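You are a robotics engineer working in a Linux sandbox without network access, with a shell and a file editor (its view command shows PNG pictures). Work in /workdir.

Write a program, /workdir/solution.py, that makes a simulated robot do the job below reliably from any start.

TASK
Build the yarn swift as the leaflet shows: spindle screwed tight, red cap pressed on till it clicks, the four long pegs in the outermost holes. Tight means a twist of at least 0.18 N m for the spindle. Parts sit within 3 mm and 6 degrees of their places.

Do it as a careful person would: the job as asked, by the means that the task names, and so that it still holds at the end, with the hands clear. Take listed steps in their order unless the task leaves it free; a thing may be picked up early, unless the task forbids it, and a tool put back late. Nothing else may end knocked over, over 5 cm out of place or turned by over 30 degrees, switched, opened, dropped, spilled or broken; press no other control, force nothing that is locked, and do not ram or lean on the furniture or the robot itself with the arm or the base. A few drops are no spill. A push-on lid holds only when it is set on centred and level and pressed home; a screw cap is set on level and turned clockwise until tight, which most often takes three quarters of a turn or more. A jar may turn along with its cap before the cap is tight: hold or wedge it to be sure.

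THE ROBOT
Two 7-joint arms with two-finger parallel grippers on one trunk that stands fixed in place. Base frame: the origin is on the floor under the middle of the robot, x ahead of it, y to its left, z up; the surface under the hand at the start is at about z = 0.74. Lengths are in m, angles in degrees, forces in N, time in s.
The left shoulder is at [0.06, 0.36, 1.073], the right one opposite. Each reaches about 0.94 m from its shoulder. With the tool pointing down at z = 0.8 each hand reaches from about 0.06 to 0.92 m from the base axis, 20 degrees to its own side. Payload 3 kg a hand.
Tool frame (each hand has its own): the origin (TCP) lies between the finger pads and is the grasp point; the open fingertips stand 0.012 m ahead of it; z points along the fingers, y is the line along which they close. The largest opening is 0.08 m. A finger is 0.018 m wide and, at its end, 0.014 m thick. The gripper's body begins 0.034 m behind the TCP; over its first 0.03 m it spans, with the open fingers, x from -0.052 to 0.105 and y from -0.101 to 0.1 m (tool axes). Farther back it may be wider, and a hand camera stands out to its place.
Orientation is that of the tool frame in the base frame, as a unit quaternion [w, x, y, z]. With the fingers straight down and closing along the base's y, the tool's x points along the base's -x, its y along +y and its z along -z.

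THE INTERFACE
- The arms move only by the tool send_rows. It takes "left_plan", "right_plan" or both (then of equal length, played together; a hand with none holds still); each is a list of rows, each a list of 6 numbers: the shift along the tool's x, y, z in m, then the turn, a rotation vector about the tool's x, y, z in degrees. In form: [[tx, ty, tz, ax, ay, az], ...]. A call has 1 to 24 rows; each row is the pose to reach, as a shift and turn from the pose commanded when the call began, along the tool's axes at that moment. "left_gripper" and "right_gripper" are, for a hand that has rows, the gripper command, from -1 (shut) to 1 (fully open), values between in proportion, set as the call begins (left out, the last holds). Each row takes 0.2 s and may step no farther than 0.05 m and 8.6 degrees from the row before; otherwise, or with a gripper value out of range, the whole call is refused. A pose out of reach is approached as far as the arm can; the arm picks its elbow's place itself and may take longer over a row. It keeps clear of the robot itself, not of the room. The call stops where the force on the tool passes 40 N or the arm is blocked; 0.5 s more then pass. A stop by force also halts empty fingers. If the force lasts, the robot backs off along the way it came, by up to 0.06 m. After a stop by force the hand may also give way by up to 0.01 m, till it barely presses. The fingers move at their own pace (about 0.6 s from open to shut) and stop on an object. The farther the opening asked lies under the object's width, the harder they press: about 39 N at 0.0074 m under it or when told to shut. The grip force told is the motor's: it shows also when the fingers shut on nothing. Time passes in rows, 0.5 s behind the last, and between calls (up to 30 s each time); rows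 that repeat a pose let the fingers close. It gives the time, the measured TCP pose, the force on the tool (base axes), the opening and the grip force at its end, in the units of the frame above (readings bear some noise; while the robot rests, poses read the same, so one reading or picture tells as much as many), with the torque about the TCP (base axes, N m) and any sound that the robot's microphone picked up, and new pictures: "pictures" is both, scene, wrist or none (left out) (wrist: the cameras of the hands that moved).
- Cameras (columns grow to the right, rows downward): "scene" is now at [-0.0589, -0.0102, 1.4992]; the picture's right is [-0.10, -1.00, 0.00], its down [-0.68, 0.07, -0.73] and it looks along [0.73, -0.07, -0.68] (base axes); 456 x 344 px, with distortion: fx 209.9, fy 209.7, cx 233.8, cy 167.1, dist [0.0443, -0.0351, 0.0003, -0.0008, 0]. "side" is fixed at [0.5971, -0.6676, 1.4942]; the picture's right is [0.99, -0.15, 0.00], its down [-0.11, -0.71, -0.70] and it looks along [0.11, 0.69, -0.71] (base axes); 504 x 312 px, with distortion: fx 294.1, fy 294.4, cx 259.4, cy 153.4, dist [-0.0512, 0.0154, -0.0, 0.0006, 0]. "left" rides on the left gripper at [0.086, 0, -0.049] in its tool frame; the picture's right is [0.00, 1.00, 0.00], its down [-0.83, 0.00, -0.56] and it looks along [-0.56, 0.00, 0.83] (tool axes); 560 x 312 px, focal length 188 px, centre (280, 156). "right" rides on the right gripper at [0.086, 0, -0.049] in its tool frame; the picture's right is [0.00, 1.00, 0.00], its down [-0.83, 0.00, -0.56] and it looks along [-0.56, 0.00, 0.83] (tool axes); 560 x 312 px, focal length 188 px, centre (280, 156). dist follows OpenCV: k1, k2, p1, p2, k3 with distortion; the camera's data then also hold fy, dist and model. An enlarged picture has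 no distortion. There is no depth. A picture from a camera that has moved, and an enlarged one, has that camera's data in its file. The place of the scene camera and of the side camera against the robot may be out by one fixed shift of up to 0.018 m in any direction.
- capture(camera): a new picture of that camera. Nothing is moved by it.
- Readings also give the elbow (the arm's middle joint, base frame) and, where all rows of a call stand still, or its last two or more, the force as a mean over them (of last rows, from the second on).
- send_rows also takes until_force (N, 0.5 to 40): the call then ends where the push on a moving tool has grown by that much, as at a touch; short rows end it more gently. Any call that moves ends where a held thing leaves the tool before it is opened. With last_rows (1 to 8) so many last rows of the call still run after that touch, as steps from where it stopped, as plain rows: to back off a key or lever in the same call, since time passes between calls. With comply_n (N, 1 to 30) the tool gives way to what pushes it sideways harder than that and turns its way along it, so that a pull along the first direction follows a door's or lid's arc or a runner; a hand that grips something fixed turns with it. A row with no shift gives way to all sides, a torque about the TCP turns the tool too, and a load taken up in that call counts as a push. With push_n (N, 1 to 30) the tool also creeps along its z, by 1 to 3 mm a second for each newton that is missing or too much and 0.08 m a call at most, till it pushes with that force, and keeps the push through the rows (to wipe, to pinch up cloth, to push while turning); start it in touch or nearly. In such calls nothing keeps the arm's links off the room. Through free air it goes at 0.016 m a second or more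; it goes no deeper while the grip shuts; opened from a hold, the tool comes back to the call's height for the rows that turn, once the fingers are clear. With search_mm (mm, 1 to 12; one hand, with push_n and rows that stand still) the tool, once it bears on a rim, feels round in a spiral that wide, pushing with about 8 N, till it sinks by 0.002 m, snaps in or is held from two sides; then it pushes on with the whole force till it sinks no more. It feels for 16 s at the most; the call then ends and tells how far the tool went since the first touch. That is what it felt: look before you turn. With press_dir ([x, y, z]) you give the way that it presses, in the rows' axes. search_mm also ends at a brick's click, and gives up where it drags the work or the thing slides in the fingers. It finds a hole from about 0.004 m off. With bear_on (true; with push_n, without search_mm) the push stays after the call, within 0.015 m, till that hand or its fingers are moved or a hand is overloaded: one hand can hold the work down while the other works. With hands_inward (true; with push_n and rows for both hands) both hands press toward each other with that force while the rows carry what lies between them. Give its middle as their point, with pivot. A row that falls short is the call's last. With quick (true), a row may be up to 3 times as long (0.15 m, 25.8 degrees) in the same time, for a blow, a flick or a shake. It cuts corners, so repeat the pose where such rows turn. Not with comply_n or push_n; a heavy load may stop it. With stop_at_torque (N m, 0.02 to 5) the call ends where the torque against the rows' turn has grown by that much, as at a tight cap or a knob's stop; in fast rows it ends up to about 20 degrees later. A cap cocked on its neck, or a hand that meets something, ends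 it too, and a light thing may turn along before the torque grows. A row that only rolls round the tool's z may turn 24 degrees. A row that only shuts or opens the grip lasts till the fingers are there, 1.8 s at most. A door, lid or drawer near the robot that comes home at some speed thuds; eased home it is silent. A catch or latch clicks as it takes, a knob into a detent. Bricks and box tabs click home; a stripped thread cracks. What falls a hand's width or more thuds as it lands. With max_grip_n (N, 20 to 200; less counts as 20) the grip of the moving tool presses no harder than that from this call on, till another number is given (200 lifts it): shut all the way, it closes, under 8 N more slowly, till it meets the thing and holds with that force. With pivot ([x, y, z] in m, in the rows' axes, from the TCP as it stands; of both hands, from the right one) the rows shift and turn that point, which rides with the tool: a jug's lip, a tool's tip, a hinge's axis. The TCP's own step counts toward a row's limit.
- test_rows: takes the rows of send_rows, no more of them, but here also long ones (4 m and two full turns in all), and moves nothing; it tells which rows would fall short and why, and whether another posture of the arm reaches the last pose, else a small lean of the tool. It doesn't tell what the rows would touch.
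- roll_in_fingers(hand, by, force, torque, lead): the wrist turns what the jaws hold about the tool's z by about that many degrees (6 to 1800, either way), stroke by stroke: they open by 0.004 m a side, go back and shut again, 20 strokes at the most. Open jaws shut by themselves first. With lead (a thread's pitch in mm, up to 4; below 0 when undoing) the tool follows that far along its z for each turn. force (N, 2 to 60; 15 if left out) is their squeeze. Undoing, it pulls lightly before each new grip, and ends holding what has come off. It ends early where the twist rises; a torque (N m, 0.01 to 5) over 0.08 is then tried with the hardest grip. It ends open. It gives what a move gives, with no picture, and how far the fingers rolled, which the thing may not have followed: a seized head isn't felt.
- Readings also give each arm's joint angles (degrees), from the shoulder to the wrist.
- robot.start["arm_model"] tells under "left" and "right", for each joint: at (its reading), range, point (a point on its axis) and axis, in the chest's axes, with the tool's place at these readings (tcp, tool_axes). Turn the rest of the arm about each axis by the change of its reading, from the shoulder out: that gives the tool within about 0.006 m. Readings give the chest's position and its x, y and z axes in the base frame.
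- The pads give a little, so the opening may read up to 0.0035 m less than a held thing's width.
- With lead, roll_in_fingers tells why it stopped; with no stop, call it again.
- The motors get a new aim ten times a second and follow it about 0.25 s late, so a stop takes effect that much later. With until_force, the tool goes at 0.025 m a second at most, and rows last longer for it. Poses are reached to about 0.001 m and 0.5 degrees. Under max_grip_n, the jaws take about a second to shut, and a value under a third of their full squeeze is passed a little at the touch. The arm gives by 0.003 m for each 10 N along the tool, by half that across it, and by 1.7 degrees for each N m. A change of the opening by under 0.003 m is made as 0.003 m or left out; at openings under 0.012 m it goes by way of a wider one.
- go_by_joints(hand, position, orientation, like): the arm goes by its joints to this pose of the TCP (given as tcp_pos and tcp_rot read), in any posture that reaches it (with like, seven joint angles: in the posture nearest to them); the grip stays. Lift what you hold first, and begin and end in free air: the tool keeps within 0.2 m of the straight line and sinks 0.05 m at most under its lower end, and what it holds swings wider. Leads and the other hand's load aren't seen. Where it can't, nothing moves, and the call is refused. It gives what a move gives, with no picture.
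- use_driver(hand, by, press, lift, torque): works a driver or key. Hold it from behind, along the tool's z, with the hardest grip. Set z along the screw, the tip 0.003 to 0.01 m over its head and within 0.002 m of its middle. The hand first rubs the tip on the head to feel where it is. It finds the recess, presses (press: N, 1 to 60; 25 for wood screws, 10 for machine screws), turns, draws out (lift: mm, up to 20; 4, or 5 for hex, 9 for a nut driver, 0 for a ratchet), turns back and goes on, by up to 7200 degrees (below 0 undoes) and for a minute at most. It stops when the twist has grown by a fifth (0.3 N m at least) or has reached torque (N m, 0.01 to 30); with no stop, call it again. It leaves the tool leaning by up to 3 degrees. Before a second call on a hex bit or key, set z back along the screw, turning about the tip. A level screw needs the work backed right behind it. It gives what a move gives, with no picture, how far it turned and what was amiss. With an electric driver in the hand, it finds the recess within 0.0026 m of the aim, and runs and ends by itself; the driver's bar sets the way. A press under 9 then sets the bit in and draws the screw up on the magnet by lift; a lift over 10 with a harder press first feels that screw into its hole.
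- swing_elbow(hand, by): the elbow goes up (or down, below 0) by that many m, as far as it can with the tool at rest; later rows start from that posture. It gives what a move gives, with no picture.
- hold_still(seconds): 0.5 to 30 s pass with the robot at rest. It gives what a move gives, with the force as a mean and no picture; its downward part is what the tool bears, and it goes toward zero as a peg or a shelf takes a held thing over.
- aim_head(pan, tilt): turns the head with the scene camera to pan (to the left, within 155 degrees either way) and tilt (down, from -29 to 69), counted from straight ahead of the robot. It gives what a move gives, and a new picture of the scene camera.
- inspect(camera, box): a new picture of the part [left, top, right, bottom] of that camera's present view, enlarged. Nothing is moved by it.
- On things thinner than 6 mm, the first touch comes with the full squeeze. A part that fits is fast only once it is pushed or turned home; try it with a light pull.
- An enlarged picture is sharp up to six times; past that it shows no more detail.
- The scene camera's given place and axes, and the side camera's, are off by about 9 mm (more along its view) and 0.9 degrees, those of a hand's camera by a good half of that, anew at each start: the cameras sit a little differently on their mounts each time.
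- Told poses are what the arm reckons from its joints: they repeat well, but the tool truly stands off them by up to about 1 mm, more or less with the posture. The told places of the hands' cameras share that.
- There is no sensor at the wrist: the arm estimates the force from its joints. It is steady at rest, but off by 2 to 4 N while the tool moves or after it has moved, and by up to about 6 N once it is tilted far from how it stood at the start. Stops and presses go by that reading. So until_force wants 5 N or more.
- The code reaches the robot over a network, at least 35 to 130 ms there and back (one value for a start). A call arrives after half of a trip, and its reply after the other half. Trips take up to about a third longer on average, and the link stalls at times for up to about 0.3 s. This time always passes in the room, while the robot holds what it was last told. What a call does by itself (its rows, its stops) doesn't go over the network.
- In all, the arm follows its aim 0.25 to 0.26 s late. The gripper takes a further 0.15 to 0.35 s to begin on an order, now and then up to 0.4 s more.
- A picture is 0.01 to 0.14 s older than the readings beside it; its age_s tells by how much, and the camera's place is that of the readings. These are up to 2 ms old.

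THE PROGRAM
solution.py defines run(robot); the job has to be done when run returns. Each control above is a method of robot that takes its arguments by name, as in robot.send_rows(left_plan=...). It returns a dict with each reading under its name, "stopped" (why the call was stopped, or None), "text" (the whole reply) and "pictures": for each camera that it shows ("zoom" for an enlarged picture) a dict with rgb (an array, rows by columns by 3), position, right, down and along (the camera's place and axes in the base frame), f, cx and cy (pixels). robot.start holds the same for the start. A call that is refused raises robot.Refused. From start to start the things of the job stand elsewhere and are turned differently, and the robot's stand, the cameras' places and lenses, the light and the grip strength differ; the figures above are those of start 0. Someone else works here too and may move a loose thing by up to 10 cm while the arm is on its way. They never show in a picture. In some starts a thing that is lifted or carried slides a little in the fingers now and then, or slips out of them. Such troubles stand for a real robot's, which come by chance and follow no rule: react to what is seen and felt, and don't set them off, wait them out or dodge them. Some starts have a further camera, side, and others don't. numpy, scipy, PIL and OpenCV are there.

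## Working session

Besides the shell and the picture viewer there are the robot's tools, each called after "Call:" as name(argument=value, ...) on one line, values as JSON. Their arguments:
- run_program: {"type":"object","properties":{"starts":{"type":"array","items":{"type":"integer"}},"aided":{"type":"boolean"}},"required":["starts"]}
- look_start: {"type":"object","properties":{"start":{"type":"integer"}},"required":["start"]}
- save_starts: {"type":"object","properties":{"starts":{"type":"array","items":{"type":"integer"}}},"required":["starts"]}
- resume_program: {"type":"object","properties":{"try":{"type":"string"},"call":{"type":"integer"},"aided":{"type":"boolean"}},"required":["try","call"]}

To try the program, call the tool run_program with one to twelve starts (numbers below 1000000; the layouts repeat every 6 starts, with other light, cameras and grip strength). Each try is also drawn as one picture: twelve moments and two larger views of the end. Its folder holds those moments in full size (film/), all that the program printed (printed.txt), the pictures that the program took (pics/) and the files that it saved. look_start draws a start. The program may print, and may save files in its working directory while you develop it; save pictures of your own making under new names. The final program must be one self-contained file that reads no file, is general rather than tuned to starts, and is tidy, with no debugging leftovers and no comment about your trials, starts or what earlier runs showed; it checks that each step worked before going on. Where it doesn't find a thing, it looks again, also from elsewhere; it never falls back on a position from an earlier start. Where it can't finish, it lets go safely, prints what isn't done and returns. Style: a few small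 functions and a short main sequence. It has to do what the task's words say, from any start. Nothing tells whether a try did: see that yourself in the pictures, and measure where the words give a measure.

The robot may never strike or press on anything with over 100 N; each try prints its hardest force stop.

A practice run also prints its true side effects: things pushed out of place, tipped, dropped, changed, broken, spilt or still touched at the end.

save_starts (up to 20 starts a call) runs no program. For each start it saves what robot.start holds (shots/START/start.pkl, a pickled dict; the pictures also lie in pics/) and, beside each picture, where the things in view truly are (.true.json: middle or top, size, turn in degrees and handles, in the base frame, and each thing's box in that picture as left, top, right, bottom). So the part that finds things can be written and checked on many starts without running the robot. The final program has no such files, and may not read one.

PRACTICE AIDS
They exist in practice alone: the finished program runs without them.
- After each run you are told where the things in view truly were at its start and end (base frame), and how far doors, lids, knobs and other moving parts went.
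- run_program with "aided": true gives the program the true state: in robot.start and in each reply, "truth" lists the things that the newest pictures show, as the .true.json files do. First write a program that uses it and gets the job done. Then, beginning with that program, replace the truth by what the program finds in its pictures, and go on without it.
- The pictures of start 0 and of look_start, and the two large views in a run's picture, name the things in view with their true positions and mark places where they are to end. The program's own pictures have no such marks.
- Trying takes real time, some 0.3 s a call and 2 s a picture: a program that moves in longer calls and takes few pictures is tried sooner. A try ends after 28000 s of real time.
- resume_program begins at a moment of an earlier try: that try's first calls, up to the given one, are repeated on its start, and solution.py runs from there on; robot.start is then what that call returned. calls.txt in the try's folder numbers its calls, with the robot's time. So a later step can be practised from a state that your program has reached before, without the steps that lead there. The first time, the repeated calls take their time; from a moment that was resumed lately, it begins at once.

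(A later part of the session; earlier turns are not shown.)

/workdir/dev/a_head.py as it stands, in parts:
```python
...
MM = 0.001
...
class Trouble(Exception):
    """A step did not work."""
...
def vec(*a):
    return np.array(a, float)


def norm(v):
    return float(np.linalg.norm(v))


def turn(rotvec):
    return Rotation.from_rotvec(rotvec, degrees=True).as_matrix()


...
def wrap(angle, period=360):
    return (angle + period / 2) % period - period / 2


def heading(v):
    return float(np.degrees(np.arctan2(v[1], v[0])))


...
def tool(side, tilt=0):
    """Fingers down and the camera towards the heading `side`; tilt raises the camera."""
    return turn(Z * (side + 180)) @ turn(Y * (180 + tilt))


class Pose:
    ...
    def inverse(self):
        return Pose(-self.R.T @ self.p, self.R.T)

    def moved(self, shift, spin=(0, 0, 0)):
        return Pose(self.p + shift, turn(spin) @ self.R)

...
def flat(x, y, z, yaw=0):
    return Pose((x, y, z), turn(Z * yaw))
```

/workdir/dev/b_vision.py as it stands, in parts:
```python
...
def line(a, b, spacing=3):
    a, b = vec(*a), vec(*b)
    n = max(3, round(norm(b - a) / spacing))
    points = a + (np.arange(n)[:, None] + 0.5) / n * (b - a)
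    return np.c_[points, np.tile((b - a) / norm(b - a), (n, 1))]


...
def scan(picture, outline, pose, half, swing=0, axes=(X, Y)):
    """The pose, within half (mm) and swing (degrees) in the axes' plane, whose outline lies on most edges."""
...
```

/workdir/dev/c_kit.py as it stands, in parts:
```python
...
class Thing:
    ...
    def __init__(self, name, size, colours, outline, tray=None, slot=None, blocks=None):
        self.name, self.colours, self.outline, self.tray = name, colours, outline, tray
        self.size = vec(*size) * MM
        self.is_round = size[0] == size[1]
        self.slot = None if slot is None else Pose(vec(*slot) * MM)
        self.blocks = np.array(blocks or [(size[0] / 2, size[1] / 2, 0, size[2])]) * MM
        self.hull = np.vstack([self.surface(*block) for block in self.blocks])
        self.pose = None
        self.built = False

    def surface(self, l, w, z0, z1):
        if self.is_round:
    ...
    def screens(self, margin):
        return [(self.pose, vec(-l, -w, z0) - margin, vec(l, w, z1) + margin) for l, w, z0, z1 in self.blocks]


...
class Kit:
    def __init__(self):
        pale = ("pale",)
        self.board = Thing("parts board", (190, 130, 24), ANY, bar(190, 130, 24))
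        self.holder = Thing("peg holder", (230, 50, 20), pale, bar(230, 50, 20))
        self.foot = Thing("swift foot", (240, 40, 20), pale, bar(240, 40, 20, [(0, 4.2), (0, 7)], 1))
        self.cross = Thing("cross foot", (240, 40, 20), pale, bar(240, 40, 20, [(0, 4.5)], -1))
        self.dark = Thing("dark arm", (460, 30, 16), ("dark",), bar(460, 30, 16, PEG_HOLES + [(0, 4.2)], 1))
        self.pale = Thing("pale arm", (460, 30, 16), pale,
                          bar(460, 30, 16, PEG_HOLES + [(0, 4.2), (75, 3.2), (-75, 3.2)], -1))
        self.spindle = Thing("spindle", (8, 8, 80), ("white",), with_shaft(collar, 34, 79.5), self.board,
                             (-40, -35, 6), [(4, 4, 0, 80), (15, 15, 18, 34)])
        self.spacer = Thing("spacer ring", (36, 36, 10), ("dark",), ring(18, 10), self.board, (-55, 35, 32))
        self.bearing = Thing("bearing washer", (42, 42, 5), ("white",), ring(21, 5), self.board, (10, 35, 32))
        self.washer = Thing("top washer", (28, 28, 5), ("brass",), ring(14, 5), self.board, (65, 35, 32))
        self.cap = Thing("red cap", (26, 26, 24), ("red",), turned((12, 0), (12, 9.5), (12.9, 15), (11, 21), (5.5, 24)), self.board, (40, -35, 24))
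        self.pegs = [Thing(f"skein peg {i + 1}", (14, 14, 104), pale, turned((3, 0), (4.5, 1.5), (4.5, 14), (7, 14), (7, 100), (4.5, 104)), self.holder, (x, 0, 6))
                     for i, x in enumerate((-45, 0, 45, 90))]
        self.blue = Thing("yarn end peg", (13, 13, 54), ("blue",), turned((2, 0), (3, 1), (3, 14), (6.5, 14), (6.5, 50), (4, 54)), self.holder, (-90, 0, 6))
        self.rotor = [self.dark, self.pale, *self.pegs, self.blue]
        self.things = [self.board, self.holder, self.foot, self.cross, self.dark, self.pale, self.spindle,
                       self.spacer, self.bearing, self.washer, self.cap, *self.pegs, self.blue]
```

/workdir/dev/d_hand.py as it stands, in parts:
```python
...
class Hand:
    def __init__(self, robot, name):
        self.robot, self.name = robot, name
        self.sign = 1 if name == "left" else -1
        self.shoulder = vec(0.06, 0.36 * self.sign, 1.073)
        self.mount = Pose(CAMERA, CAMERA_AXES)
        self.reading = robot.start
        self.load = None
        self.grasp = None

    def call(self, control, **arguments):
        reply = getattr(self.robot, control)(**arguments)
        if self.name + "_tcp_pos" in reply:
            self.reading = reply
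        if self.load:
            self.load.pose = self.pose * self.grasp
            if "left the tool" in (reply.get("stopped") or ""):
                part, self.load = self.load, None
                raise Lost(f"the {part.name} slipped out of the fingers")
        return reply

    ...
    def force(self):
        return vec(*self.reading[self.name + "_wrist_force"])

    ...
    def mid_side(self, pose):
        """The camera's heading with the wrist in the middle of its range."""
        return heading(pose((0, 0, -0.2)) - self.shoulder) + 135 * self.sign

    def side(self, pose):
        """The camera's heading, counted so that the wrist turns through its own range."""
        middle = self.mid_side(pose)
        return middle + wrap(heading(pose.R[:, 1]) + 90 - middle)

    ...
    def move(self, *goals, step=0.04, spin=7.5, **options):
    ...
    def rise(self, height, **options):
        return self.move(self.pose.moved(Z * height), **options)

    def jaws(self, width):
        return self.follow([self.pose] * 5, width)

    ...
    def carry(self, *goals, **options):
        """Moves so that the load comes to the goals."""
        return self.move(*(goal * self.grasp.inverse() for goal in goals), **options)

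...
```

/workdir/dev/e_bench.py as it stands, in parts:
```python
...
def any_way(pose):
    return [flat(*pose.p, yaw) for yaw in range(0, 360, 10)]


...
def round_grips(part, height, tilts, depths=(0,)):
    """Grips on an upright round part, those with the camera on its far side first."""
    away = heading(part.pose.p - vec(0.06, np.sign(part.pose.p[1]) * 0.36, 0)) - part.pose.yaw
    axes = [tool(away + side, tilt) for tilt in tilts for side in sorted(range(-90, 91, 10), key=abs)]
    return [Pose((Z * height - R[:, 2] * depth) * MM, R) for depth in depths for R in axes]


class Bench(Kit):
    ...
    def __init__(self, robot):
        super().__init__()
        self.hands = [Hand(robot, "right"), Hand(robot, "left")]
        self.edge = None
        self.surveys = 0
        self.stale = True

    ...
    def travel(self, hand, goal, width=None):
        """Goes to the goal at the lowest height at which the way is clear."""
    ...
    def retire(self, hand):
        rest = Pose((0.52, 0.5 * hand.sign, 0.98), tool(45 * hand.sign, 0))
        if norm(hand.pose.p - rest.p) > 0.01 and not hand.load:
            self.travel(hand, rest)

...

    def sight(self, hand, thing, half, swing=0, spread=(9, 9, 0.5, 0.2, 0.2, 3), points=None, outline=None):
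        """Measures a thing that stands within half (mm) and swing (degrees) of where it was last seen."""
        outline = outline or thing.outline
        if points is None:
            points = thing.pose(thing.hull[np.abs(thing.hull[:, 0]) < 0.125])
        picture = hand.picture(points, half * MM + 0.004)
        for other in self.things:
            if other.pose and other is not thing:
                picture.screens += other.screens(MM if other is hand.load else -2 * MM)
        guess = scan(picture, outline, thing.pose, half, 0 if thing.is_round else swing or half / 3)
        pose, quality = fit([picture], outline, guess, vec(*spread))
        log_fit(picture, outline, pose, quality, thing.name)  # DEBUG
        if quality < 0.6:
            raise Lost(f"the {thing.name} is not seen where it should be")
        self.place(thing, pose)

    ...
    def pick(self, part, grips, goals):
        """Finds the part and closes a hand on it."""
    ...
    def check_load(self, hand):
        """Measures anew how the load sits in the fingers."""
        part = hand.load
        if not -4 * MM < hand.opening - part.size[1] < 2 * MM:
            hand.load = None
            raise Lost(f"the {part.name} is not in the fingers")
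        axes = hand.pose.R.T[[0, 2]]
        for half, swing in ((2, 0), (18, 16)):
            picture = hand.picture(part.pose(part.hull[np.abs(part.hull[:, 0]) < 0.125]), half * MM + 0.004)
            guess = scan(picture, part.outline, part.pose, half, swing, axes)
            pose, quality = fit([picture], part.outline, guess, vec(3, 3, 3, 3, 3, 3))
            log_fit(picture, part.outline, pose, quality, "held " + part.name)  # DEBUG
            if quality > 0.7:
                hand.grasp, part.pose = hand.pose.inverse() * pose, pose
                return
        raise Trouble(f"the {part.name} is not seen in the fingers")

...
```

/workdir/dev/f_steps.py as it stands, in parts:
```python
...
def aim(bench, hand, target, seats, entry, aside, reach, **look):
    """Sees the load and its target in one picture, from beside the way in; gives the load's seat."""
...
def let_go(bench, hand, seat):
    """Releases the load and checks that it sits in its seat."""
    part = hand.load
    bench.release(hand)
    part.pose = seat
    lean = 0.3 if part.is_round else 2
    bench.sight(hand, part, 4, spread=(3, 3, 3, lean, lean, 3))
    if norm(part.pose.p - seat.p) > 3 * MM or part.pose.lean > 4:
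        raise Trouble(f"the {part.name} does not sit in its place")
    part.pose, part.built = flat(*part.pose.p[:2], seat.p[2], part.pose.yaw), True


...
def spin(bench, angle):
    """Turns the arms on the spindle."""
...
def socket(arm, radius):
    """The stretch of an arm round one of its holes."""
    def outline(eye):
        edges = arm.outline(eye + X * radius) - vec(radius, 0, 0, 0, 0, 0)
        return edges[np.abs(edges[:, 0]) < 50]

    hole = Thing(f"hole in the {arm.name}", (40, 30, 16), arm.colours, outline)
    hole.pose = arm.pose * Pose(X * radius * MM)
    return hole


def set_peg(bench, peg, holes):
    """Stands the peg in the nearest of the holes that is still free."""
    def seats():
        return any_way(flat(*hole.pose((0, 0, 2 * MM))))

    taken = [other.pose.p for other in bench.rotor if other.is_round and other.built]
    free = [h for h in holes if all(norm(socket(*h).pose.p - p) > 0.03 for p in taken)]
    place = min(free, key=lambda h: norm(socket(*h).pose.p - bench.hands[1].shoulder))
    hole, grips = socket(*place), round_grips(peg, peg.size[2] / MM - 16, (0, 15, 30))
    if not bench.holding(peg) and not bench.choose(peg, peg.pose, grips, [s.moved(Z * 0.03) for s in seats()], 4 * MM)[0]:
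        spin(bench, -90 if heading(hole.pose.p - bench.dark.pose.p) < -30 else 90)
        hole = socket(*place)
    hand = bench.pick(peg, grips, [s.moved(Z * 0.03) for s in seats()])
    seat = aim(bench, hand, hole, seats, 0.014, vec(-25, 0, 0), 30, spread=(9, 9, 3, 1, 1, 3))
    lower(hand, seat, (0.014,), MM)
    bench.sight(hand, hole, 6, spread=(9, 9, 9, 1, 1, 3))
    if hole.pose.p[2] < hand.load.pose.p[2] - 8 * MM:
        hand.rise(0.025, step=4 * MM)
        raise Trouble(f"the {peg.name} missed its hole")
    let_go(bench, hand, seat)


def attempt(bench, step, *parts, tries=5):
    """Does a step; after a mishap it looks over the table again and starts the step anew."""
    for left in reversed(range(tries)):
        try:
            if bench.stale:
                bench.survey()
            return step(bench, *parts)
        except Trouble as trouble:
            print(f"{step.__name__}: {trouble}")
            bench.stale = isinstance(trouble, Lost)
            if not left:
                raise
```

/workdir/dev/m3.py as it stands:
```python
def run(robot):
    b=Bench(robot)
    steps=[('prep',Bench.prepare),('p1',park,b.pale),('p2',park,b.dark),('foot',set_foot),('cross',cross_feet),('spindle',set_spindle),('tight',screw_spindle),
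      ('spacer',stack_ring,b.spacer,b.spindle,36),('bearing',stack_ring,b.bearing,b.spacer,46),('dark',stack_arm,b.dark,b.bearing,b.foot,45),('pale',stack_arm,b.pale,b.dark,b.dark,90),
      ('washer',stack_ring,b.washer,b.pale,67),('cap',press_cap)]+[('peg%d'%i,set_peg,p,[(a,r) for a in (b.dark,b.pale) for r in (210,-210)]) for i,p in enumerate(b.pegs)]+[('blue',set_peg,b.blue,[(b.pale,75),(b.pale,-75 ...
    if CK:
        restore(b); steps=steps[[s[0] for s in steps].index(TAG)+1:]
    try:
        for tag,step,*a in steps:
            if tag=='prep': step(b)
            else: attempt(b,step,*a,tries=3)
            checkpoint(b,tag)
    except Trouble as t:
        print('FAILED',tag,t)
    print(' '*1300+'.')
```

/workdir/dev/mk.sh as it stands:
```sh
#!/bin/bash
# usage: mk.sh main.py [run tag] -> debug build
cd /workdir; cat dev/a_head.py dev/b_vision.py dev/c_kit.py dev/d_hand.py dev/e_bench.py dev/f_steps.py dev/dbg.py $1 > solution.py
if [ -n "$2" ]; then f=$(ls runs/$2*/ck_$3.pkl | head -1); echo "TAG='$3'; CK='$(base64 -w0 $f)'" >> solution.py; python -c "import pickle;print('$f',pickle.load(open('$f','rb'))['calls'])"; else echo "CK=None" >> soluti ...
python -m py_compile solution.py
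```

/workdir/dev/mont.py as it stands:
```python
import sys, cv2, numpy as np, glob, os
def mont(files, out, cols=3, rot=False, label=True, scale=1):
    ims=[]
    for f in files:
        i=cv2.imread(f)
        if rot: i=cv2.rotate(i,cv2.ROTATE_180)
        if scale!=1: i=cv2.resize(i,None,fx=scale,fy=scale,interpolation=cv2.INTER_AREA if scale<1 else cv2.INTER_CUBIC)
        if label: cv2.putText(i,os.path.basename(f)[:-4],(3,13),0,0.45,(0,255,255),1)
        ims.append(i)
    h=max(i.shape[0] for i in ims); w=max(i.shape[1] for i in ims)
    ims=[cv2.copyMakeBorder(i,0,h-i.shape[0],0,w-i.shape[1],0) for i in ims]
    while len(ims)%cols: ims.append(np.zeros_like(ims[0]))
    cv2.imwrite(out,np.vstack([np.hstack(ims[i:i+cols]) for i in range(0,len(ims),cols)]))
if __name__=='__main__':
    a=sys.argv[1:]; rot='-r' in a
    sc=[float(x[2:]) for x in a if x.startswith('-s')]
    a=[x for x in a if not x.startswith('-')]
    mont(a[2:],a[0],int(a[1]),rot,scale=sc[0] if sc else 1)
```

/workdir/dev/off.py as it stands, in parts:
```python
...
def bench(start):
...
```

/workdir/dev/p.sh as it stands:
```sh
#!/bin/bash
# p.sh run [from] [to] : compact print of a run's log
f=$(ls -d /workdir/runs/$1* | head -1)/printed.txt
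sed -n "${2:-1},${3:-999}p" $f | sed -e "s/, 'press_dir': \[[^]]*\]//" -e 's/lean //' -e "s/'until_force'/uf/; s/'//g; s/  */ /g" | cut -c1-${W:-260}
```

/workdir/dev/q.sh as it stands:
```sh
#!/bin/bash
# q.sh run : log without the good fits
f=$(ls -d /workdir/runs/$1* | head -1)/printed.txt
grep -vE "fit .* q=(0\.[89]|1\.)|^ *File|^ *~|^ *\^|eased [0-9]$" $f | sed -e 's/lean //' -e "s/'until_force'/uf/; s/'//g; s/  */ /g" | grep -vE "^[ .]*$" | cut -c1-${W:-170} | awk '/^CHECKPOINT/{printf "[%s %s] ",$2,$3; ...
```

View /workdir/pics/a.png

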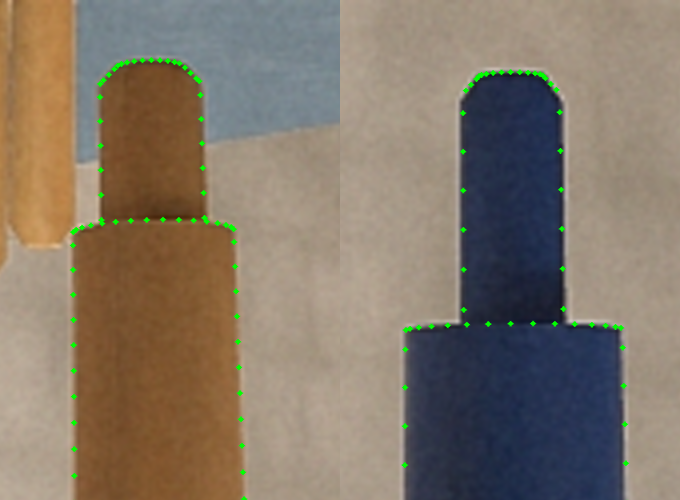

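```bash
cd /workdir; python - <<'E'
p='dev/c_kit.py'; s=open(p).read()
s=s.replace('(7, 14), (7, 100), (4.5, 104))','(7, 14), (6.95, 100.2), (4, 104.4))').replace('(6.5, 50), (4, 54))','(6.5, 50.6), (3.7, 54.2))')
s=s.replace('(x, 0, 6))','(x, 0, 6.3))').replace('(-90, 0, 6))','(-90, 0, 6.3))')
open(p,'w').write(s)
p='dev/e_bench.py'; s=open(p).read()
a=s.index('    def sight(self'); b=s.index('        guess = scan(picture, outline, thing.pose, half, 0 if')
s=s[:a]+'''    def view(self, hand, thing, margin, points=None):
        """A picture of the thing, with all that may hide it."""
        if points is None:
            points = thing.pose(thing.hull[np.abs(thing.hull[:, 0]) < 0.125])
        picture = hand.picture(points, (margin + 4) * MM)
        for other in self.things:
            if other.pose and other not in (thing, thing.whole):
                picture.screens += other.screens(MM if other is hand.load else -2 * MM)
        return picture

    def sight(self, hand, thing, half, swing=0, spread=(9, 9, 0.5, 0.2, 0.2, 3), points=None, outline=None):
        """Measures a thing that stands within half (mm) and swing (degrees) of where it was last seen."""
        outline = outline or thing.outline
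        picture = self.view(hand, thing, half, points)
'''+s[b:]
s=s.replace("picture = hand.picture(part.pose(part.hull[np.abs(part.hull[:, 0]) < 0.125]), half * MM + 0.004)","picture = self.view(hand, part, half)")
s=s.replace("if norm(hand.pose.p - rest.p) > 0.01 and not hand.load:","if norm(hand.pose.p - rest.p) > 0.01 and not hand.load and hand is not self.helper:")
s=s.replace("        self.edge = None\n","        self.edge = None\n        self.helper = None\n")
open(p,'w').write(s)
p='dev/c_kit.py'; s=open(p).read()
s=s.replace("        self.built = False\n","        self.built = False\n        self.whole = self\n")
open(p,'w').write(s)
p='dev/f_steps.py'; s=open(p).read()
s=s.replace("    hole.pose = arm.pose * Pose(X * radius * MM)\n","    hole.pose, hole.whole = arm.pose * Pose(X * radius * MM), arm\n")
a=s.index('def set_peg'); b=s.index('def attempt(')
s=s[:a]+'''def peg_in(bench, hole):
    return next((p for p in bench.rotor if p.is_round and p.built and norm(p.pose.p - hole.pose.p) < 0.03), None)


def brace(bench, hole):
    """Sets the right hand's shut fingers just over this end of an arm, or over its peg, so that it cannot rise."""
    hand, peg = bench.hands[0], peg_in(bench, hole)
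    part = peg or hole
    poses = (flat(*part.pose.p, 0) * Pose(Z * (part.size[2] + 0.0135), tool(hole.pose.yaw + side)) for side in (0, 180))
    pose = min(poses, key=lambda pose: abs(hand.side(pose) - hand.mid_side(pose)))
    bench.travel(hand, pose.moved(Z * 0.05), 0.05)
    before = part.pose.p
    bench.sight(hand, part, 8, 2, (9, 9, 1, 1, 1, 3))
    hand.jaws(0)
    hand.move(pose.moved((part.pose.p - before) * (1, 1, 0)), step=0.005, until_force=8)
    bench.helper = hand


def push_home(hand, helper, seat):
    """Pushes the peg into its hole in small steps, while the helper keeps the arm level."""
    stop, free, start = helper.pose.moved(-Z * MM), hand.force[2], hand.load.pose.p[2]
    for _ in range(30):
        height, push = hand.load.pose.p[2] - seat.p[2], hand.force[2] - free
        print("   h %.1f F %s | %.1f %s" % (height / MM, hand.force, (helper.pose.p[2] - stop.p[2]) / MM, helper.force))  # DEBUG
        if push > 30 or height < -0.006:
            break
        hand.carry(seat.moved(Z * (height - 2.5 * MM)))
        helper.move(stop)
    for _ in range(8):
        if hand.force[2] - free < 4:
            break
        hand.rise(2 * MM)
        helper.move(stop)


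def set_peg(bench, peg, places):
    """Pushes the peg into the nearest of these holes that is still free."""
    def seats():
        return any_way(flat(*hole.pose((0, 0, 2 * MM))))

    def bearing(place):
        return wrap(heading(socket(*place).pose.p - bench.dark.pose.p) - 90)

    arm, radius = min((p for p in places if not peg_in(bench, socket(*p))), key=lambda p: abs(bearing(p)))
    if abs(bearing((arm, radius))) > 70:
        spin(bench, -np.sign(bearing((arm, radius))) * 90)
    brace(bench, socket(arm, -np.sign(radius) * 210))
    hole, grips = socket(arm, radius), round_grips(peg, peg.size[2] / MM - 16, (0, 15, 30))
    hand = bench.pick(peg, grips, [s.moved(Z * 0.03) for s in seats()])
    seat = aim(bench, hand, hole, seats, 0.014, vec(-25, 0, 0), 30, spread=(9, 9, 3, 1, 1, 3))
    hand.carry(seat.moved(Z * 0.014))
    push_home(hand, bench.helper, seat)
    let_go(bench, hand, seat)
    bench.helper.rise(0.03)
    bench.helper = None


'''+s[b:]
open(p,'w').write(s)
E
dev/mk.sh dev/m3.py 038 cap
```

```text
runs/038_start2/ck_cap.pkl 365
```

Call:
resume_program(try="runs/038_start2", call=365, aided=true)

```text
start 2: the program ran to its end; ended at 757 s after 84 calls; force stops 0; side effects: swift peg1 is still touched; picture: runs/040_start2/film.png
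truly, at the start (base frame, m): swift foot middle [0.833, -0.005, 0.75], turned -64.0 degrees; cross foot middle [0.805, 0.184, 0.75], turned 7.0 degrees; spacer ring middle [0.837, -0.251, 0.777], turned -79.0 degrees; bearing washer middle [0.849, -0.314, 0.774], turned -79.0 degrees; top washer middle [0.86, -0.368, 0.774], turned -79.0 degrees; dark swift arm middle [0.666, -0.098, 0.748], turned -86.0 degrees; pale swift arm middle [0.592, -0.12, 0.748], turned -92.0 degrees; skein peg middle [0.767, 0.305, 0.798], turned -56.0 degrees; skein peg middle [0.804, 0.33, 0.798], turned -56.0 degrees; skein peg middle [0.842, 0.355, 0.798], turned -56.0 degrees; skein peg middle [0.879, 0.38, 0.798], turned -56.0 degrees; yarn end peg middle [0.729, 0.28, 0.773], turned -56.0 degrees; spindle middle [0.771, -0.278, 0.786], turned -79.0 degrees; spindle cap middle [0.786, -0.357, 0.776], turned -79.0 degrees; parts board middle [0.813, -0.311, 0.758], turned -79.0 degrees
truly, at the end (base frame, m): swift foot middle [0.669, -0.005, 0.754], turned -109.0 degrees; cross foot middle [0.669, -0.005, 0.754], turned -19.0 degrees; spacer ring middle [0.669, -0.006, 0.785], turned -76.0 degrees; top washer middle [0.67, -0.007, 0.814], turned -81.0 degrees; dark swift arm middle [0.669, -0.007, 0.803], turned -66.0 degrees; pale swift arm middle [0.67, -0.007, 0.803], turned 24.0 degrees; skein peg middle [0.584, 0.183, 0.868], turned -60.0 degrees; skein peg middle [0.804, 0.33, 0.798], turned -56.0 degrees; skein peg middle [0.842, 0.355, 0.798], turned -56.0 degrees; skein peg middle [0.879, 0.38, 0.798], turned -56.0 degrees; yarn end peg middle [0.729, 0.28, 0.773], turned -56.0 degrees; spindle middle [0.669, -0.006, 0.786], turned -104.0 degrees; spindle cap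 middle [0.67, -0.007, 0.829], turned -75.0 degrees; parts board middle [0.813, -0.311, 0.758], turned -79.0 degrees; peg holder middle [0.804, 0.33, 0.75], turned -56.0 degrees; leaflet middle [1.114, 0.026, 0.873], turned -83.0 degrees
 [-3.9  2.6 16.7] | 2.1 [-3.3 -1.3 13.2]
   h -4.9 F [-2.8  3.4 20.3] | 2.6 [-2.4 -0.4 16.3]
   h -5.3 F [-1.9  3.2 25.4] | 2.2 [-2.4 -0.3 20.1]
   h -5.6 F [-2.6  4.3 30.7] | 2.6 [-1.9 -1.8 23.9]
  fit 6 skein peg 1 q=0.61 (0.6071 0.1732 0.7959 yaw 30.00 lean 0.59) true [0.61, 0.171] bot 0.801 yaw -64.0 tilt 1
set_peg: the skein peg 1 does not sit in its place
  fit 7 hole in the dark arm q=0.82 (0.7571 -0.2207 0.7908 yaw 110.38 lean 0.62) 
  fit 8 skein peg 1 q=0.94 (0.6121 0.1731 0.7960 yaw 26.36 lean 0.24) true [0.61, 0.174] bot 0.793 yaw -64.0 tilt 1
  fit 9 held skein peg 1 q=0.89 (0.6112 0.1733 0.7933 yaw 26.36 lean 0.77) true [0.61, 0.174] bot 0.793 yaw -64.0 tilt 1
  fit 10 held skein peg 1 q=0.52 (0.5861 0.1823 0.8169 yaw 29.85 lean 0.87) true [0.584, 0.183] bot 0.816 yaw -60.0 tilt 2
  fit 11 held skein peg 1 q=0.66 (0.5786 0.1872 0.8076 yaw 31.68 lean 18.03) true [0.584, 0.183] bot 0.816 yaw -60.0 tilt 2
set_peg: the skein peg 1 is not seen in the fingers
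  fit 12 hole in the dark arm q=0.34 (0.7597 -0.2097 0.7905 yaw 107.63 lean 0.77) 
set_peg: the hole in the dark arm is not seen where it should be
FAILED peg0 the hole in the dark arm is not seen where it should be
                                                                                                                                                                                                                                                                                                                                                                                                                                                                                                                                                                                                                                                                                                                                                                                                                                                                                                                                                                                                                                                                                                                                                                                                                                                                                                                                                    .
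```

```bash
cd /workdir; dev/p.sh 040 | cut -c1-150 | head -44
```

```text
 fit 1 hole in the dark arm q=0.87 (0.7608 -0.2205 0.7904 yaw 111.22 0.42) 
 fit 2 skein peg 1 q=0.97 (0.7677 0.3058 0.7457 yaw 33.42 0.23) true [0.767, 0.305] bot 0.746 yaw -56.0 tilt 0
 fit 3 held skein peg 1 q=0.95 (0.7671 0.3057 0.7458 yaw 33.42 0.55) true [0.767, 0.305] bot 0.746 yaw -57.0 tilt 0
 fit 4 held skein peg 1 q=0.91 (0.5843 0.1772 0.8162 yaw 29.98 0.45) true [0.584, 0.177] bot 0.816 yaw -61.0 tilt 1
 fit 5 hole in the dark arm q=0.77 (0.6101 0.1713 0.7914 yaw 110.69 0.96) 
 h 14.1 F [-0.3 2.2 0.6] | 1.0 [-1.5 0.7 1.1]
 h 12.0 F [-1.4 1.3 1.1] | -0.1 [-1.9 1. -0.6]
 h 10.2 F [-1.8 2.3 3.2] | 0.4 [-1.9 0.8 0.9]
 h 7.6 F [-1.4 1.7 4.4] | 0.9 [-1.2 -0.7 1.9]
 h 5.9 F [-0.7 2.4 5.2] | 0.7 [-0.7 -0.7 3.2]
 h 3.2 F [-1. 2.8 4.3] | 0.2 [-0.2 -1.3 3.5]
 h 1.3 F [-0.2 0.8 5.3] | 0.2 [-0.1 -0.8 3.5]
 h -1.1 F [-2.1 1.1 5.6] | -0.7 [-0.3 -0.9 3.6]
 h -2.3 F [-2.4 2.8 7.7] | 1.0 [-0.7 -0.2 3.1]
 h -4.0 F [0. 0.5 9.1] | 1.9 [-2.2 -0.8 6.2]
 h -4.6 F [-0.5 2.5 13.4] | 2.1 [-2.7 -3. 9.9]
 h -4.9 F [-3.9 2.6 16.7] | 2.1 [-3.3 -1.3 13.2]
 h -4.9 F [-2.8 3.4 20.3] | 2.6 [-2.4 -0.4 16.3]
 h -5.3 F [-1.9 3.2 25.4] | 2.2 [-2.4 -0.3 20.1]
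 h -5.6 F [-2.6 4.3 30.7] | 2.6 [-1.9 -1.8 23.9]
 fit 6 skein peg 1 q=0.61 (0.6071 0.1732 0.7959 yaw 30.00 0.59) true [0.61, 0.171] bot 0.801 yaw -64.0 tilt 1
set_peg: the skein peg 1 does not sit in its place
 fit 7 hole in the dark arm q=0.82 (0.7571 -0.2207 0.7908 yaw 110.38 0.62) 
 fit 8 skein peg 1 q=0.94 (0.6121 0.1731 0.7960 yaw 26.36 0.24) true [0.61, 0.174] bot 0.793 yaw -64.0 tilt 1
 fit 9 held skein peg 1 q=0.89 (0.6112 0.1733 0.7933 yaw 26.36 0.77) true [0.61, 0.174] bot 0.793 yaw -64.0 tilt 1
 fit 10 held skein peg 1 q=0.52 (0.5861 0.1823 0.8169 yaw 29.85 0.87) true [0.584, 0.183] bot 0.816 yaw -60.0 tilt 2
 fit 11 held skein peg 1 q=0.66 (0.5786 0.1872 0.8076 yaw 31.68 18.03) true [0.584, 0.183] bot 0.816 yaw -60.0 tilt 2
set_peg: the skein peg 1 is not seen in the fingers
 fit 12 hole in the dark arm q=0.34 (0.7597 -0.2097 0.7905 yaw 107.63 0.77) 
set_peg: the hole in the dark arm is not seen where it should be
FAILED peg0 the hole in the dark arm is not seen where it should be
 .
```

```bash
cd /workdir; python - <<'E'
p='dev/f_steps.py'; s=open(p).read()
a=s.index('def push_home'); b=s.index('def set_peg(')
s=s[:a]+'''def push_home(hand, helper, seat):
    """Pushes the peg into its hole in small steps, while the helper keeps the arm level."""
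    stop, free = helper.pose.moved(-Z * MM), hand.force[2]
    log = []  # DEBUG
    for _ in range(30):
        height, push = hand.load.pose.p[2] - seat.p[2], hand.force[2] - free
        log.append("%.0f:%.0f" % (height / MM, push))  # DEBUG
        if push > (28 if height > -3 * MM else 13) or height < -9 * MM:
            break
        hand.carry(seat.moved(Z * (height - 2.5 * MM)))
        helper.move(stop)
    print("   push", *log)  # DEBUG
    hand.rise(push * 0.3 * MM, step=2 * MM)
    helper.rise(0.03, step=4 * MM)
    if height > 0:
        hand.rise(0.02, step=4 * MM)
        raise Trouble(f"the {hand.load.name} does not go into its hole")
    hand.carry(seat)


'''+s[b:]
s=s.replace('''    seat = aim(bench, hand, hole, seats, 0.014, vec(-25, 0, 0), 30, spread=(9, 9, 3, 1, 1, 3))
    hand.carry(seat.moved(Z * 0.014))
    push_home(hand, bench.helper, seat)
    let_go(bench, hand, seat)
    bench.helper.rise(0.03)
    bench.helper = None
''','''    seat = flat(*peg.pose.p[:2], hole.pose.p[2] + 2 * MM, peg.pose.yaw)
    if norm(peg.pose.p - seat.p) > 0.014 or norm(seat.p - hole.pose.p) > 0.008:
        seat = aim(bench, hand, hole, seats, 0.014, vec(-25, 0, 0), 30, spread=(9, 9, 3, 1, 1, 3))
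    helper, bench.helper = bench.helper, None
    push_home(hand, helper, seat)
    let_go(bench, hand, seat)
''')
open(p,'w').write(s)
E
dev/mk.sh dev/m3.py 038 cap
```

```text
runs/038_start2/ck_cap.pkl 365
```

Call:
resume_program(try="runs/038_start2", call=365, aided=true)

```text
start 2: the program ran to its end; ended at 807 s after 97 calls; force stops 0; side effects: none; picture: runs/041_start2/film.png
truly, at the start (base frame, m): swift foot middle [0.833, -0.005, 0.75], turned -64.0 degrees; cross foot middle [0.805, 0.184, 0.75], turned 7.0 degrees; spacer ring middle [0.837, -0.251, 0.777], turned -79.0 degrees; bearing washer middle [0.849, -0.314, 0.774], turned -79.0 degrees; top washer middle [0.86, -0.368, 0.774], turned -79.0 degrees; dark swift arm middle [0.666, -0.098, 0.748], turned -86.0 degrees; pale swift arm middle [0.592, -0.12, 0.748], turned -92.0 degrees; skein peg middle [0.767, 0.305, 0.798], turned -56.0 degrees; skein peg middle [0.804, 0.33, 0.798], turned -56.0 degrees; skein peg middle [0.842, 0.355, 0.798], turned -56.0 degrees; skein peg middle [0.879, 0.38, 0.798], turned -56.0 degrees; yarn end peg middle [0.729, 0.28, 0.773], turned -56.0 degrees; spindle middle [0.771, -0.278, 0.786], turned -79.0 degrees; spindle cap middle [0.786, -0.357, 0.776], turned -79.0 degrees; parts board middle [0.813, -0.311, 0.758], turned -79.0 degrees
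truly, at the end (base frame, m): swift foot middle [0.684, -0.023, 0.75], turned -114.0 degrees; cross foot middle [0.684, -0.023, 0.75], turned -24.0 degrees; top washer middle [0.684, -0.023, 0.809], turned -83.0 degrees; dark swift arm middle [0.684, -0.023, 0.799], turned -68.0 degrees; pale swift arm middle [0.684, -0.023, 0.799], turned 22.0 degrees; skein peg middle [0.605, 0.169, 0.845], turned -62.0 degrees; skein peg middle [0.804, 0.33, 0.798], turned -56.0 degrees; skein peg middle [0.842, 0.355, 0.798], turned -56.0 degrees; skein peg middle [0.879, 0.38, 0.798], turned -56.0 degrees; yarn end peg middle [0.729, 0.28, 0.773], turned -56.0 degrees; spindle cap middle [0.684, -0.023, 0.824], turned -80.0 degrees; parts board middle [0.813, -0.311, 0.758], turned -79.0 degrees; peg holder middle [0.804, 0.33, 0.75], turned -56.0 degrees; leaflet middle [1.114, 0.026, 0.873], turned -83.0 degrees
00 lean 0.92) true [0.608, 0.169] bot 0.792 yaw -63.0 tilt 2
  fit 11 held skein peg 1 q=0.95 (0.6076 0.1712 0.7929 yaw 30.03 lean 2.22) true [0.608, 0.17] bot 0.792 yaw -63.0 tilt 2
   push 1:0 -1:2 -2:5 -2:8 -3:14 -3:17 -3:21 -3:25 -3:30
   #446 t=773 l p=[0.6047 0.1729 0.8684] F=[-1.1 -1.6  1.6] T=[-0.24, -0.3, 0.13] op=0.0140 {} ['heard: pop']
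   #447 t=775 l p=[0.6046 0.173  0.8683] F=[-2.3  1.2  1. ] T=[-0.12, -0.32, 0.1] op=0.0259 {} ['heard: snap']
  fit 12 skein peg 1 q=0.41 (0.6076 0.1687 0.7936 yaw 30.02 lean 0.80) true [0.605, 0.169] bot 0.792 yaw -62.0 tilt 3
set_peg: the skein peg 1 is not seen where it should be
  fit 13 parts board q=0.91 (0.8132 -0.3111 0.7399 yaw -79.22 lean 0.05) true [0.813, -0.311] bot 0.740 yaw -79.0 tilt 0 0.91
  fit 14 peg holder q=0.92 (0.8070 0.3319 0.7400 yaw 33.39 lean 0.01) true [0.804, 0.33] bot 0.740 yaw -56.0 tilt 0 0.92
  fit 15 hole in the dark arm q=0.77 (0.7640 -0.2175 0.7912 yaw 112.31 lean 0.67) 
  fit 16 skein peg 1 q=0.40 (0.6060 0.1678 0.7922 yaw 30.03 lean 0.02) true [0.605, 0.169] bot 0.792 yaw -62.0 tilt 3
set_peg: the skein peg 1 is not seen where it should be
FAILED peg0 the skein peg 1 is not seen where it should be
                                                                                                                                                                                                                                                                                                                                                                                                                                                                                                                                                                                                                                                                                                                                                                                                                                                                                                                                                                                                                                                                                                                                                                                                                                                                                                                                                    .
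```

```bash
cd /workdir; dev/q.sh 041 | head -44
```

```text
 fit 5 hole in the dark arm q=0.77 (0.6093 0.1716 0.7902 yaw 110.79 1.03) 
 push 19:0 16:1 14:1 12:-0 9:4 8:4 6:4 3:5 1:6 -1:5 -3:9 -4:12 -4:15
 fit 6 skein peg 1 q=0.57 (0.6114 0.1689 0.7946 yaw 30.00 0.57) true [0.608, 0.169] bot 0.792 yaw -63.0 tilt 2
set_peg: the skein peg 1 is not seen where it should be
 fit 10 skein peg 1 q=0.68 (0.6098 0.1703 0.7922 yaw 30.00 0.92) true [0.608, 0.169] bot 0.792 yaw -63.0 tilt 2
 push 1:0 -1:2 -2:5 -2:8 -3:14 -3:17 -3:21 -3:25 -3:30
 #446 t=773 l p=[0.6047 0.1729 0.8684] F=[-1.1 -1.6 1.6] T=[-0.24, -0.3, 0.13] op=0.0140 {} [heard: pop]
 #447 t=775 l p=[0.6046 0.173 0.8683] F=[-2.3 1.2 1. ] T=[-0.12, -0.32, 0.1] op=0.0259 {} [heard: snap]
 fit 12 skein peg 1 q=0.41 (0.6076 0.1687 0.7936 yaw 30.02 0.80) true [0.605, 0.169] bot 0.792 yaw -62.0 tilt 3
set_peg: the skein peg 1 is not seen where it should be
 fit 15 hole in the dark arm q=0.77 (0.7640 -0.2175 0.7912 yaw 112.31 0.67) 
 fit 16 skein peg 1 q=0.40 (0.6060 0.1678 0.7922 yaw 30.03 0.02) true [0.605, 0.169] bot 0.792 yaw -62.0 tilt 3
set_peg: the skein peg 1 is not seen where it should be
FAILED peg0 the skein peg 1 is not seen where it should be
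```

```bash
cd /workdir; sed -n 436,450p runs/041_start2/calls.txt | tr '\n' ';'; grep -n "" runs/041_start2/printed.txt | sed -n 7,16p | cut -c1-170; python dev/mont.py pics/a.png 2 runs/041_start2/fit0{06,10}.jpg
```

```text
436 761.1 s send_rows;437 762.1 s send_rows;438 763.1 s send_rows;439 764.0 s send_rows;440 765.0 s send_rows;441 765.9 s send_rows;442 766.9 s send_rows;443 767.9 s send_rows;444 769.6 s send_rows;445 772.0 s send_rows;446 772.9 s send_rows;447 775.1 s send_rows;448 776.6 s send_rows;449 776.7 s inspect;450 780.0 s send_rows;7:  fit 6 skein peg 1 q=0.57 (0.6114 0.1689 0.7946 yaw 30.00 lean 0.57) true [0.608, 0.169] bot 0.792 yaw -63.0 tilt 2
8:set_peg: the skein peg 1 is not seen where it should be
9:  fit 7 parts board q=0.94 (0.8132 -0.3107 0.7399 yaw -79.23 lean 0.02) true [0.813, -0.311] bot 0.740 yaw -79.0 tilt 0 0.94
10:  fit 8 peg holder q=0.86 (0.8056 0.3319 0.7400 yaw 33.30 lean 0.01) true [0.804, 0.33] bot 0.740 yaw -56.0 tilt 0 0.86
11:  fit 9 hole in the dark arm q=0.80 (0.7628 -0.2196 0.7913 yaw 111.77 lean 0.59) 
12:  fit 10 skein peg 1 q=0.68 (0.6098 0.1703 0.7922 yaw 30.00 lean 0.92) true [0.608, 0.169] bot 0.792 yaw -63.0 tilt 2
13:  fit 11 held skein peg 1 q=0.95 (0.6076 0.1712 0.7929 yaw 30.03 lean 2.22) true [0.608, 0.17] bot 0.792 yaw -63.0 tilt 2
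14:   push 1:0 -1:2 -2:5 -2:8 -3:14 -3:17 -3:21 -3:25 -3:30
15:   #446 t=773 l p=[0.6047 0.1729 0.8684] F=[-1.1 -1.6  1.6] T=[-0.24, -0.3, 0.13] op=0.0140 {} ['heard: pop']
16:   #447 t=775 l p=[0.6046 0.173  0.8683] F=[-2.3  1.2  1. ] T=[-0.12, -0.32, 0.1] op=0.0259 {} ['heard: snap']
```

View /workdir/pics/a.png

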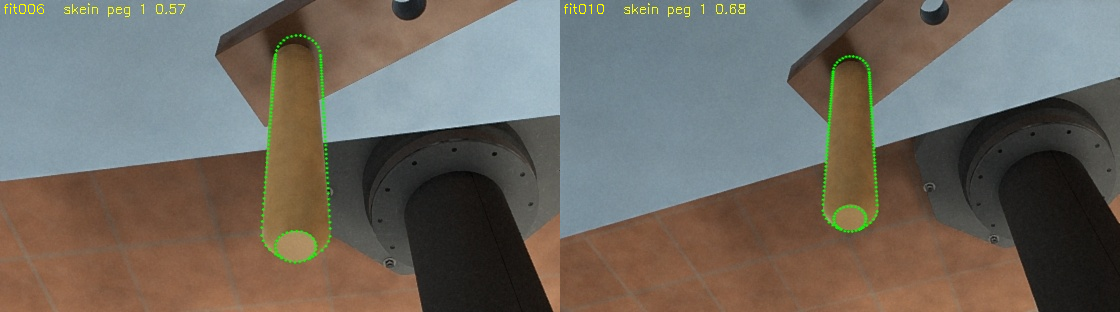

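```bash
cd /workdir; python - <<'E'
p='dev/d_hand.py'; s=open(p).read()
s=s.replace('''    def __init__(self, robot, name):
        self.robot, self.name = robot, name
''','''    def __init__(self, robot, name, reading, sounds):
        self.robot, self.name, self.reading, self.sounds = robot, name, reading, sounds
''').replace("        self.reading = robot.start\n","")
s=s.replace('''        if self.name + "_tcp_pos" in reply:
            self.reading = reply
''','''        self.reading.update(reply)
        self.sounds += [line for line in reply["text"].splitlines() if line.startswith("heard")]
''')
open(p,'w').write(s)
p='dev/e_bench.py'; s=open(p).read()
s=s.replace('''        self.hands = [Hand(robot, "right"), Hand(robot, "left")]
''','''        reading, self.sounds = dict(robot.start), []
        self.hands = [Hand(robot, name, reading, self.sounds) for name in ("right", "left")]
''')
s=s.replace("spread=(9, 9, 0.5, 0.2, 0.2, 3), points=None","spread=None, points=None")
s=s.replace("        outline = outline or thing.outline\n","        outline, spread = outline or thing.outline, spread or (9, 9, 0.5, thing.play, thing.play, 3)\n")
open(p,'w').write(s)
p='dev/c_kit.py'; s=open(p).read()
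s=s.replace("        self.built = False\n","        self.built = False\n        self.play = 2 if size[2] > 4 * size[0] and not blocks else 0.2\n")
open(p,'w').write(s)
p='dev/f_steps.py'; s=open(p).read()
s=s.replace("lean = 0.3 if part.is_round else 2","lean = part.play if part.is_round else 2")
s=s.replace("    part.pose, part.built = flat(*part.pose.p[:2], seat.p[2], part.pose.yaw), True","    part.pose = Pose((*part.pose.p[:2], seat.p[2]), part.pose.R if part.is_round else turn(Z * part.pose.yaw))\n    part.built = True")
a=s.index('def brace('); b=s.index('def attempt(')
s=s[:a]+'''def brace(bench, hole):
    """Sets the right hand's shut fingers just over this end of an arm, or over its peg, so that it cannot rise."""
    hand, part = bench.hands[0], peg_in(bench, hole) or hole

    def pose():
        poses = (Pose(part.pose(Z * part.size[2]) + Z * 0.0135, tool(hole.pose.yaw + side)) for side in (0, 180))
        return min(poses, key=lambda pose: abs(hand.side(pose) - hand.mid_side(pose)))

    bench.travel(hand, pose().moved(Z * 0.05), 0.05)
    bench.sight(hand, part, 8, 2, (9, 9, 1, 2, 2, 3))
    hand.jaws(0)
    hand.move(pose().moved(Z * 0.008))
    hand.move(pose(), step=0.002)
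    bench.helper = hand


def push_home(hand, helper, seat):
    """Pushes the peg into its hole in small steps, while the helper keeps the arm level."""
    stop, free = helper.pose.moved(-Z * MM), hand.force[2]
    log = []  # DEBUG
    for _ in range(30):
        height, push = (hand.pose * hand.grasp).p[2] - seat.p[2], hand.force[2] - free
        log.append("%.0f:%.0f" % (height / MM, push))  # DEBUG
        if push > (28 if height > -2 * MM else 13) or height < -7 * MM:
            break
        hand.carry(seat.moved(Z * (height - 2.5 * MM)))
        helper.move(stop)
    print("   push", *log)  # DEBUG
    for _ in range(int(push / 8)):
        for either in (hand, helper):
            either.rise(2.4 * MM)
    helper.rise(0.03, step=4 * MM)
    if height > MM:
        hand.rise(0.02, step=4 * MM)
        raise Trouble(f"the {hand.load.name} does not go into its hole")


def set_peg(bench, peg, places):
    """Pushes the peg into the nearest of these holes that is still free."""
    def seats():
        return [seat for seat in any_way(flat(*hole.pose(Z * 2 * MM)))
                if not hand or abs((seat * hand.grasp.inverse()).R[:, 1] @ hole.pose.R[:, 0]) < 0.1]

    def bearing(place):
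        return wrap(heading(socket(*place).pose.p - bench.dark.pose.p) - 90)

    arm, radius = min((p for p in places if not peg_in(bench, socket(*p))), key=lambda p: abs(bearing(p)))
    if abs(bearing((arm, radius))) > 75:
        spin(bench, -np.sign(bearing((arm, radius))) * 90)
    brace(bench, socket(arm, -np.sign(radius) * 210))
    hand, hole, grips = None, socket(arm, radius), round_grips(peg, peg.size[2] / MM - 16, (0, 15, 30))
    hand = bench.pick(peg, grips, [s.moved(Z * 0.03) for s in seats()])
    seat = flat(*peg.pose.p[:2], hole.pose.p[2] + 2 * MM, peg.pose.yaw)
    if norm(peg.pose.p - seat.p) > 0.014 or norm(seat.p - hole.pose.p) > 0.008:
        seat = aim(bench, hand, hole, seats, 0.014, vec(-25, 0, 0), 30, spread=(9, 9, 3, 1, 1, 3))
    helper, bench.helper = bench.helper, None
    push_home(hand, helper, seat)
    let_go(bench, hand, seat)


'''+s[b:]
open(p,'w').write(s)
E
dev/mk.sh dev/m3.py 038 cap
```

```text
runs/038_start2/ck_cap.pkl 365
```

Call:
resume_program(try="runs/038_start2", call=365, aided=true)

```text
start 2: the program ran to its end; ended at 885 s after 205 calls; force stops 0; side effects: swift peg2 is still touched; picture: runs/042_start2/film.png
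truly, at the start (base frame, m): swift foot middle [0.833, -0.005, 0.75], turned -64.0 degrees; cross foot middle [0.805, 0.184, 0.75], turned 7.0 degrees; spacer ring middle [0.837, -0.251, 0.777], turned -79.0 degrees; bearing washer middle [0.849, -0.314, 0.774], turned -79.0 degrees; top washer middle [0.86, -0.368, 0.774], turned -79.0 degrees; dark swift arm middle [0.666, -0.098, 0.748], turned -86.0 degrees; pale swift arm middle [0.592, -0.12, 0.748], turned -92.0 degrees; skein peg middle [0.767, 0.305, 0.798], turned -56.0 degrees; skein peg middle [0.804, 0.33, 0.798], turned -56.0 degrees; skein peg middle [0.842, 0.355, 0.798], turned -56.0 degrees; skein peg middle [0.879, 0.38, 0.798], turned -56.0 degrees; yarn end peg middle [0.729, 0.28, 0.773], turned -56.0 degrees; spindle middle [0.771, -0.278, 0.786], turned -79.0 degrees; spindle cap middle [0.786, -0.357, 0.776], turned -79.0 degrees; parts board middle [0.813, -0.311, 0.758], turned -79.0 degrees
truly, at the end (base frame, m): swift foot middle [0.684, -0.024, 0.75], turned -114.0 degrees; cross foot middle [0.684, -0.024, 0.75], turned -24.0 degrees; spacer ring middle [0.684, -0.025, 0.781], turned -78.0 degrees; top washer middle [0.684, -0.024, 0.809], turned -79.0 degrees; dark swift arm middle [0.684, -0.024, 0.799], turned -66.0 degrees; pale swift arm middle [0.684, -0.024, 0.799], turned 24.0 degrees; skein peg middle [0.599, 0.166, 0.845], turned 59.0 degrees; skein peg middle [0.873, 0.061, 0.861], turned -32.0 degrees; skein peg middle [0.842, 0.355, 0.798], turned -56.0 degrees; skein peg middle [0.879, 0.38, 0.798], turned -56.0 degrees; yarn end peg middle [0.729, 0.28, 0.773], turned -56.0 degrees; spindle middle [0.684, -0.024, 0.782], turned -109.0 degrees; spindle cap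 middle [0.684, -0.024, 0.826], turned -74.0 degrees; leaflet middle [1.114, 0.026, 0.873], turned -83.0 degrees; peg holder middle [0.804, 0.33, 0.75], turned -56.0 degrees; parts board middle [0.813, -0.311, 0.758], turned -79.0 degrees
oached as far as the arm can: row 1 (row 1: the arm is stretched; short by 0.004 m and 0.0 degrees)']
   #549 t=862 l p=[0.8778 0.0582 0.8926] F=[-1.7  2.8 22.1] T=[-0.06, 0.18, -0.24] op=0.0136 {} ['left hand out of reach, approached as far as the arm can: row 1 (row 1: the arm is stretched; short by 0.004 m and 0.0 degrees)']
   #553 t=866 l p=[0.8776 0.0584 0.8924] F=[ 0.1  2.2 24.5] T=[0.09, -0.12, -0.31] op=0.0136 {} ['left hand out of reach, approached as far as the arm can: row 1 (row 1: the arm is stretched; short by 0.004 m and 0.0 degrees)']
   #557 t=870 l p=[0.8774 0.0588 0.8924] F=[ 2.   1.6 26.4] T=[0.13, -0.06, -0.15] op=0.0136 {} ['left hand out of reach, approached as far as the arm can: row 1 (row 1: the arm is stretched; short by 0.004 m and 0.0 degrees)']
   push 19:0 17:-0 17:-0 14:0 14:-0 12:3 14:4 13:5 13:6 12:8 13:9 13:12 13:13 12:15 13:16 12:18 13:18 12:21 13:20 12:24 12:24 12:26 12:26 12:29
set_peg: the skein peg 2 does not go into its hole
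  fit 15 hole in the pale arm q=0.23 (0.4908 -0.1070 0.7910 yaw -161.96 lean 1.61) 
set_peg: the hole in the pale arm is not seen where it should be
FAILED peg1 the hole in the pale arm is not seen where it should be
                                                                                                                                                                                                                                                                                                                                                                                                                                                                                                                                                                                                                                                                                                                                                                                                                                                                                                                                                                                                                                                                                                                                                                                                                                                                                                                                                    .
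```

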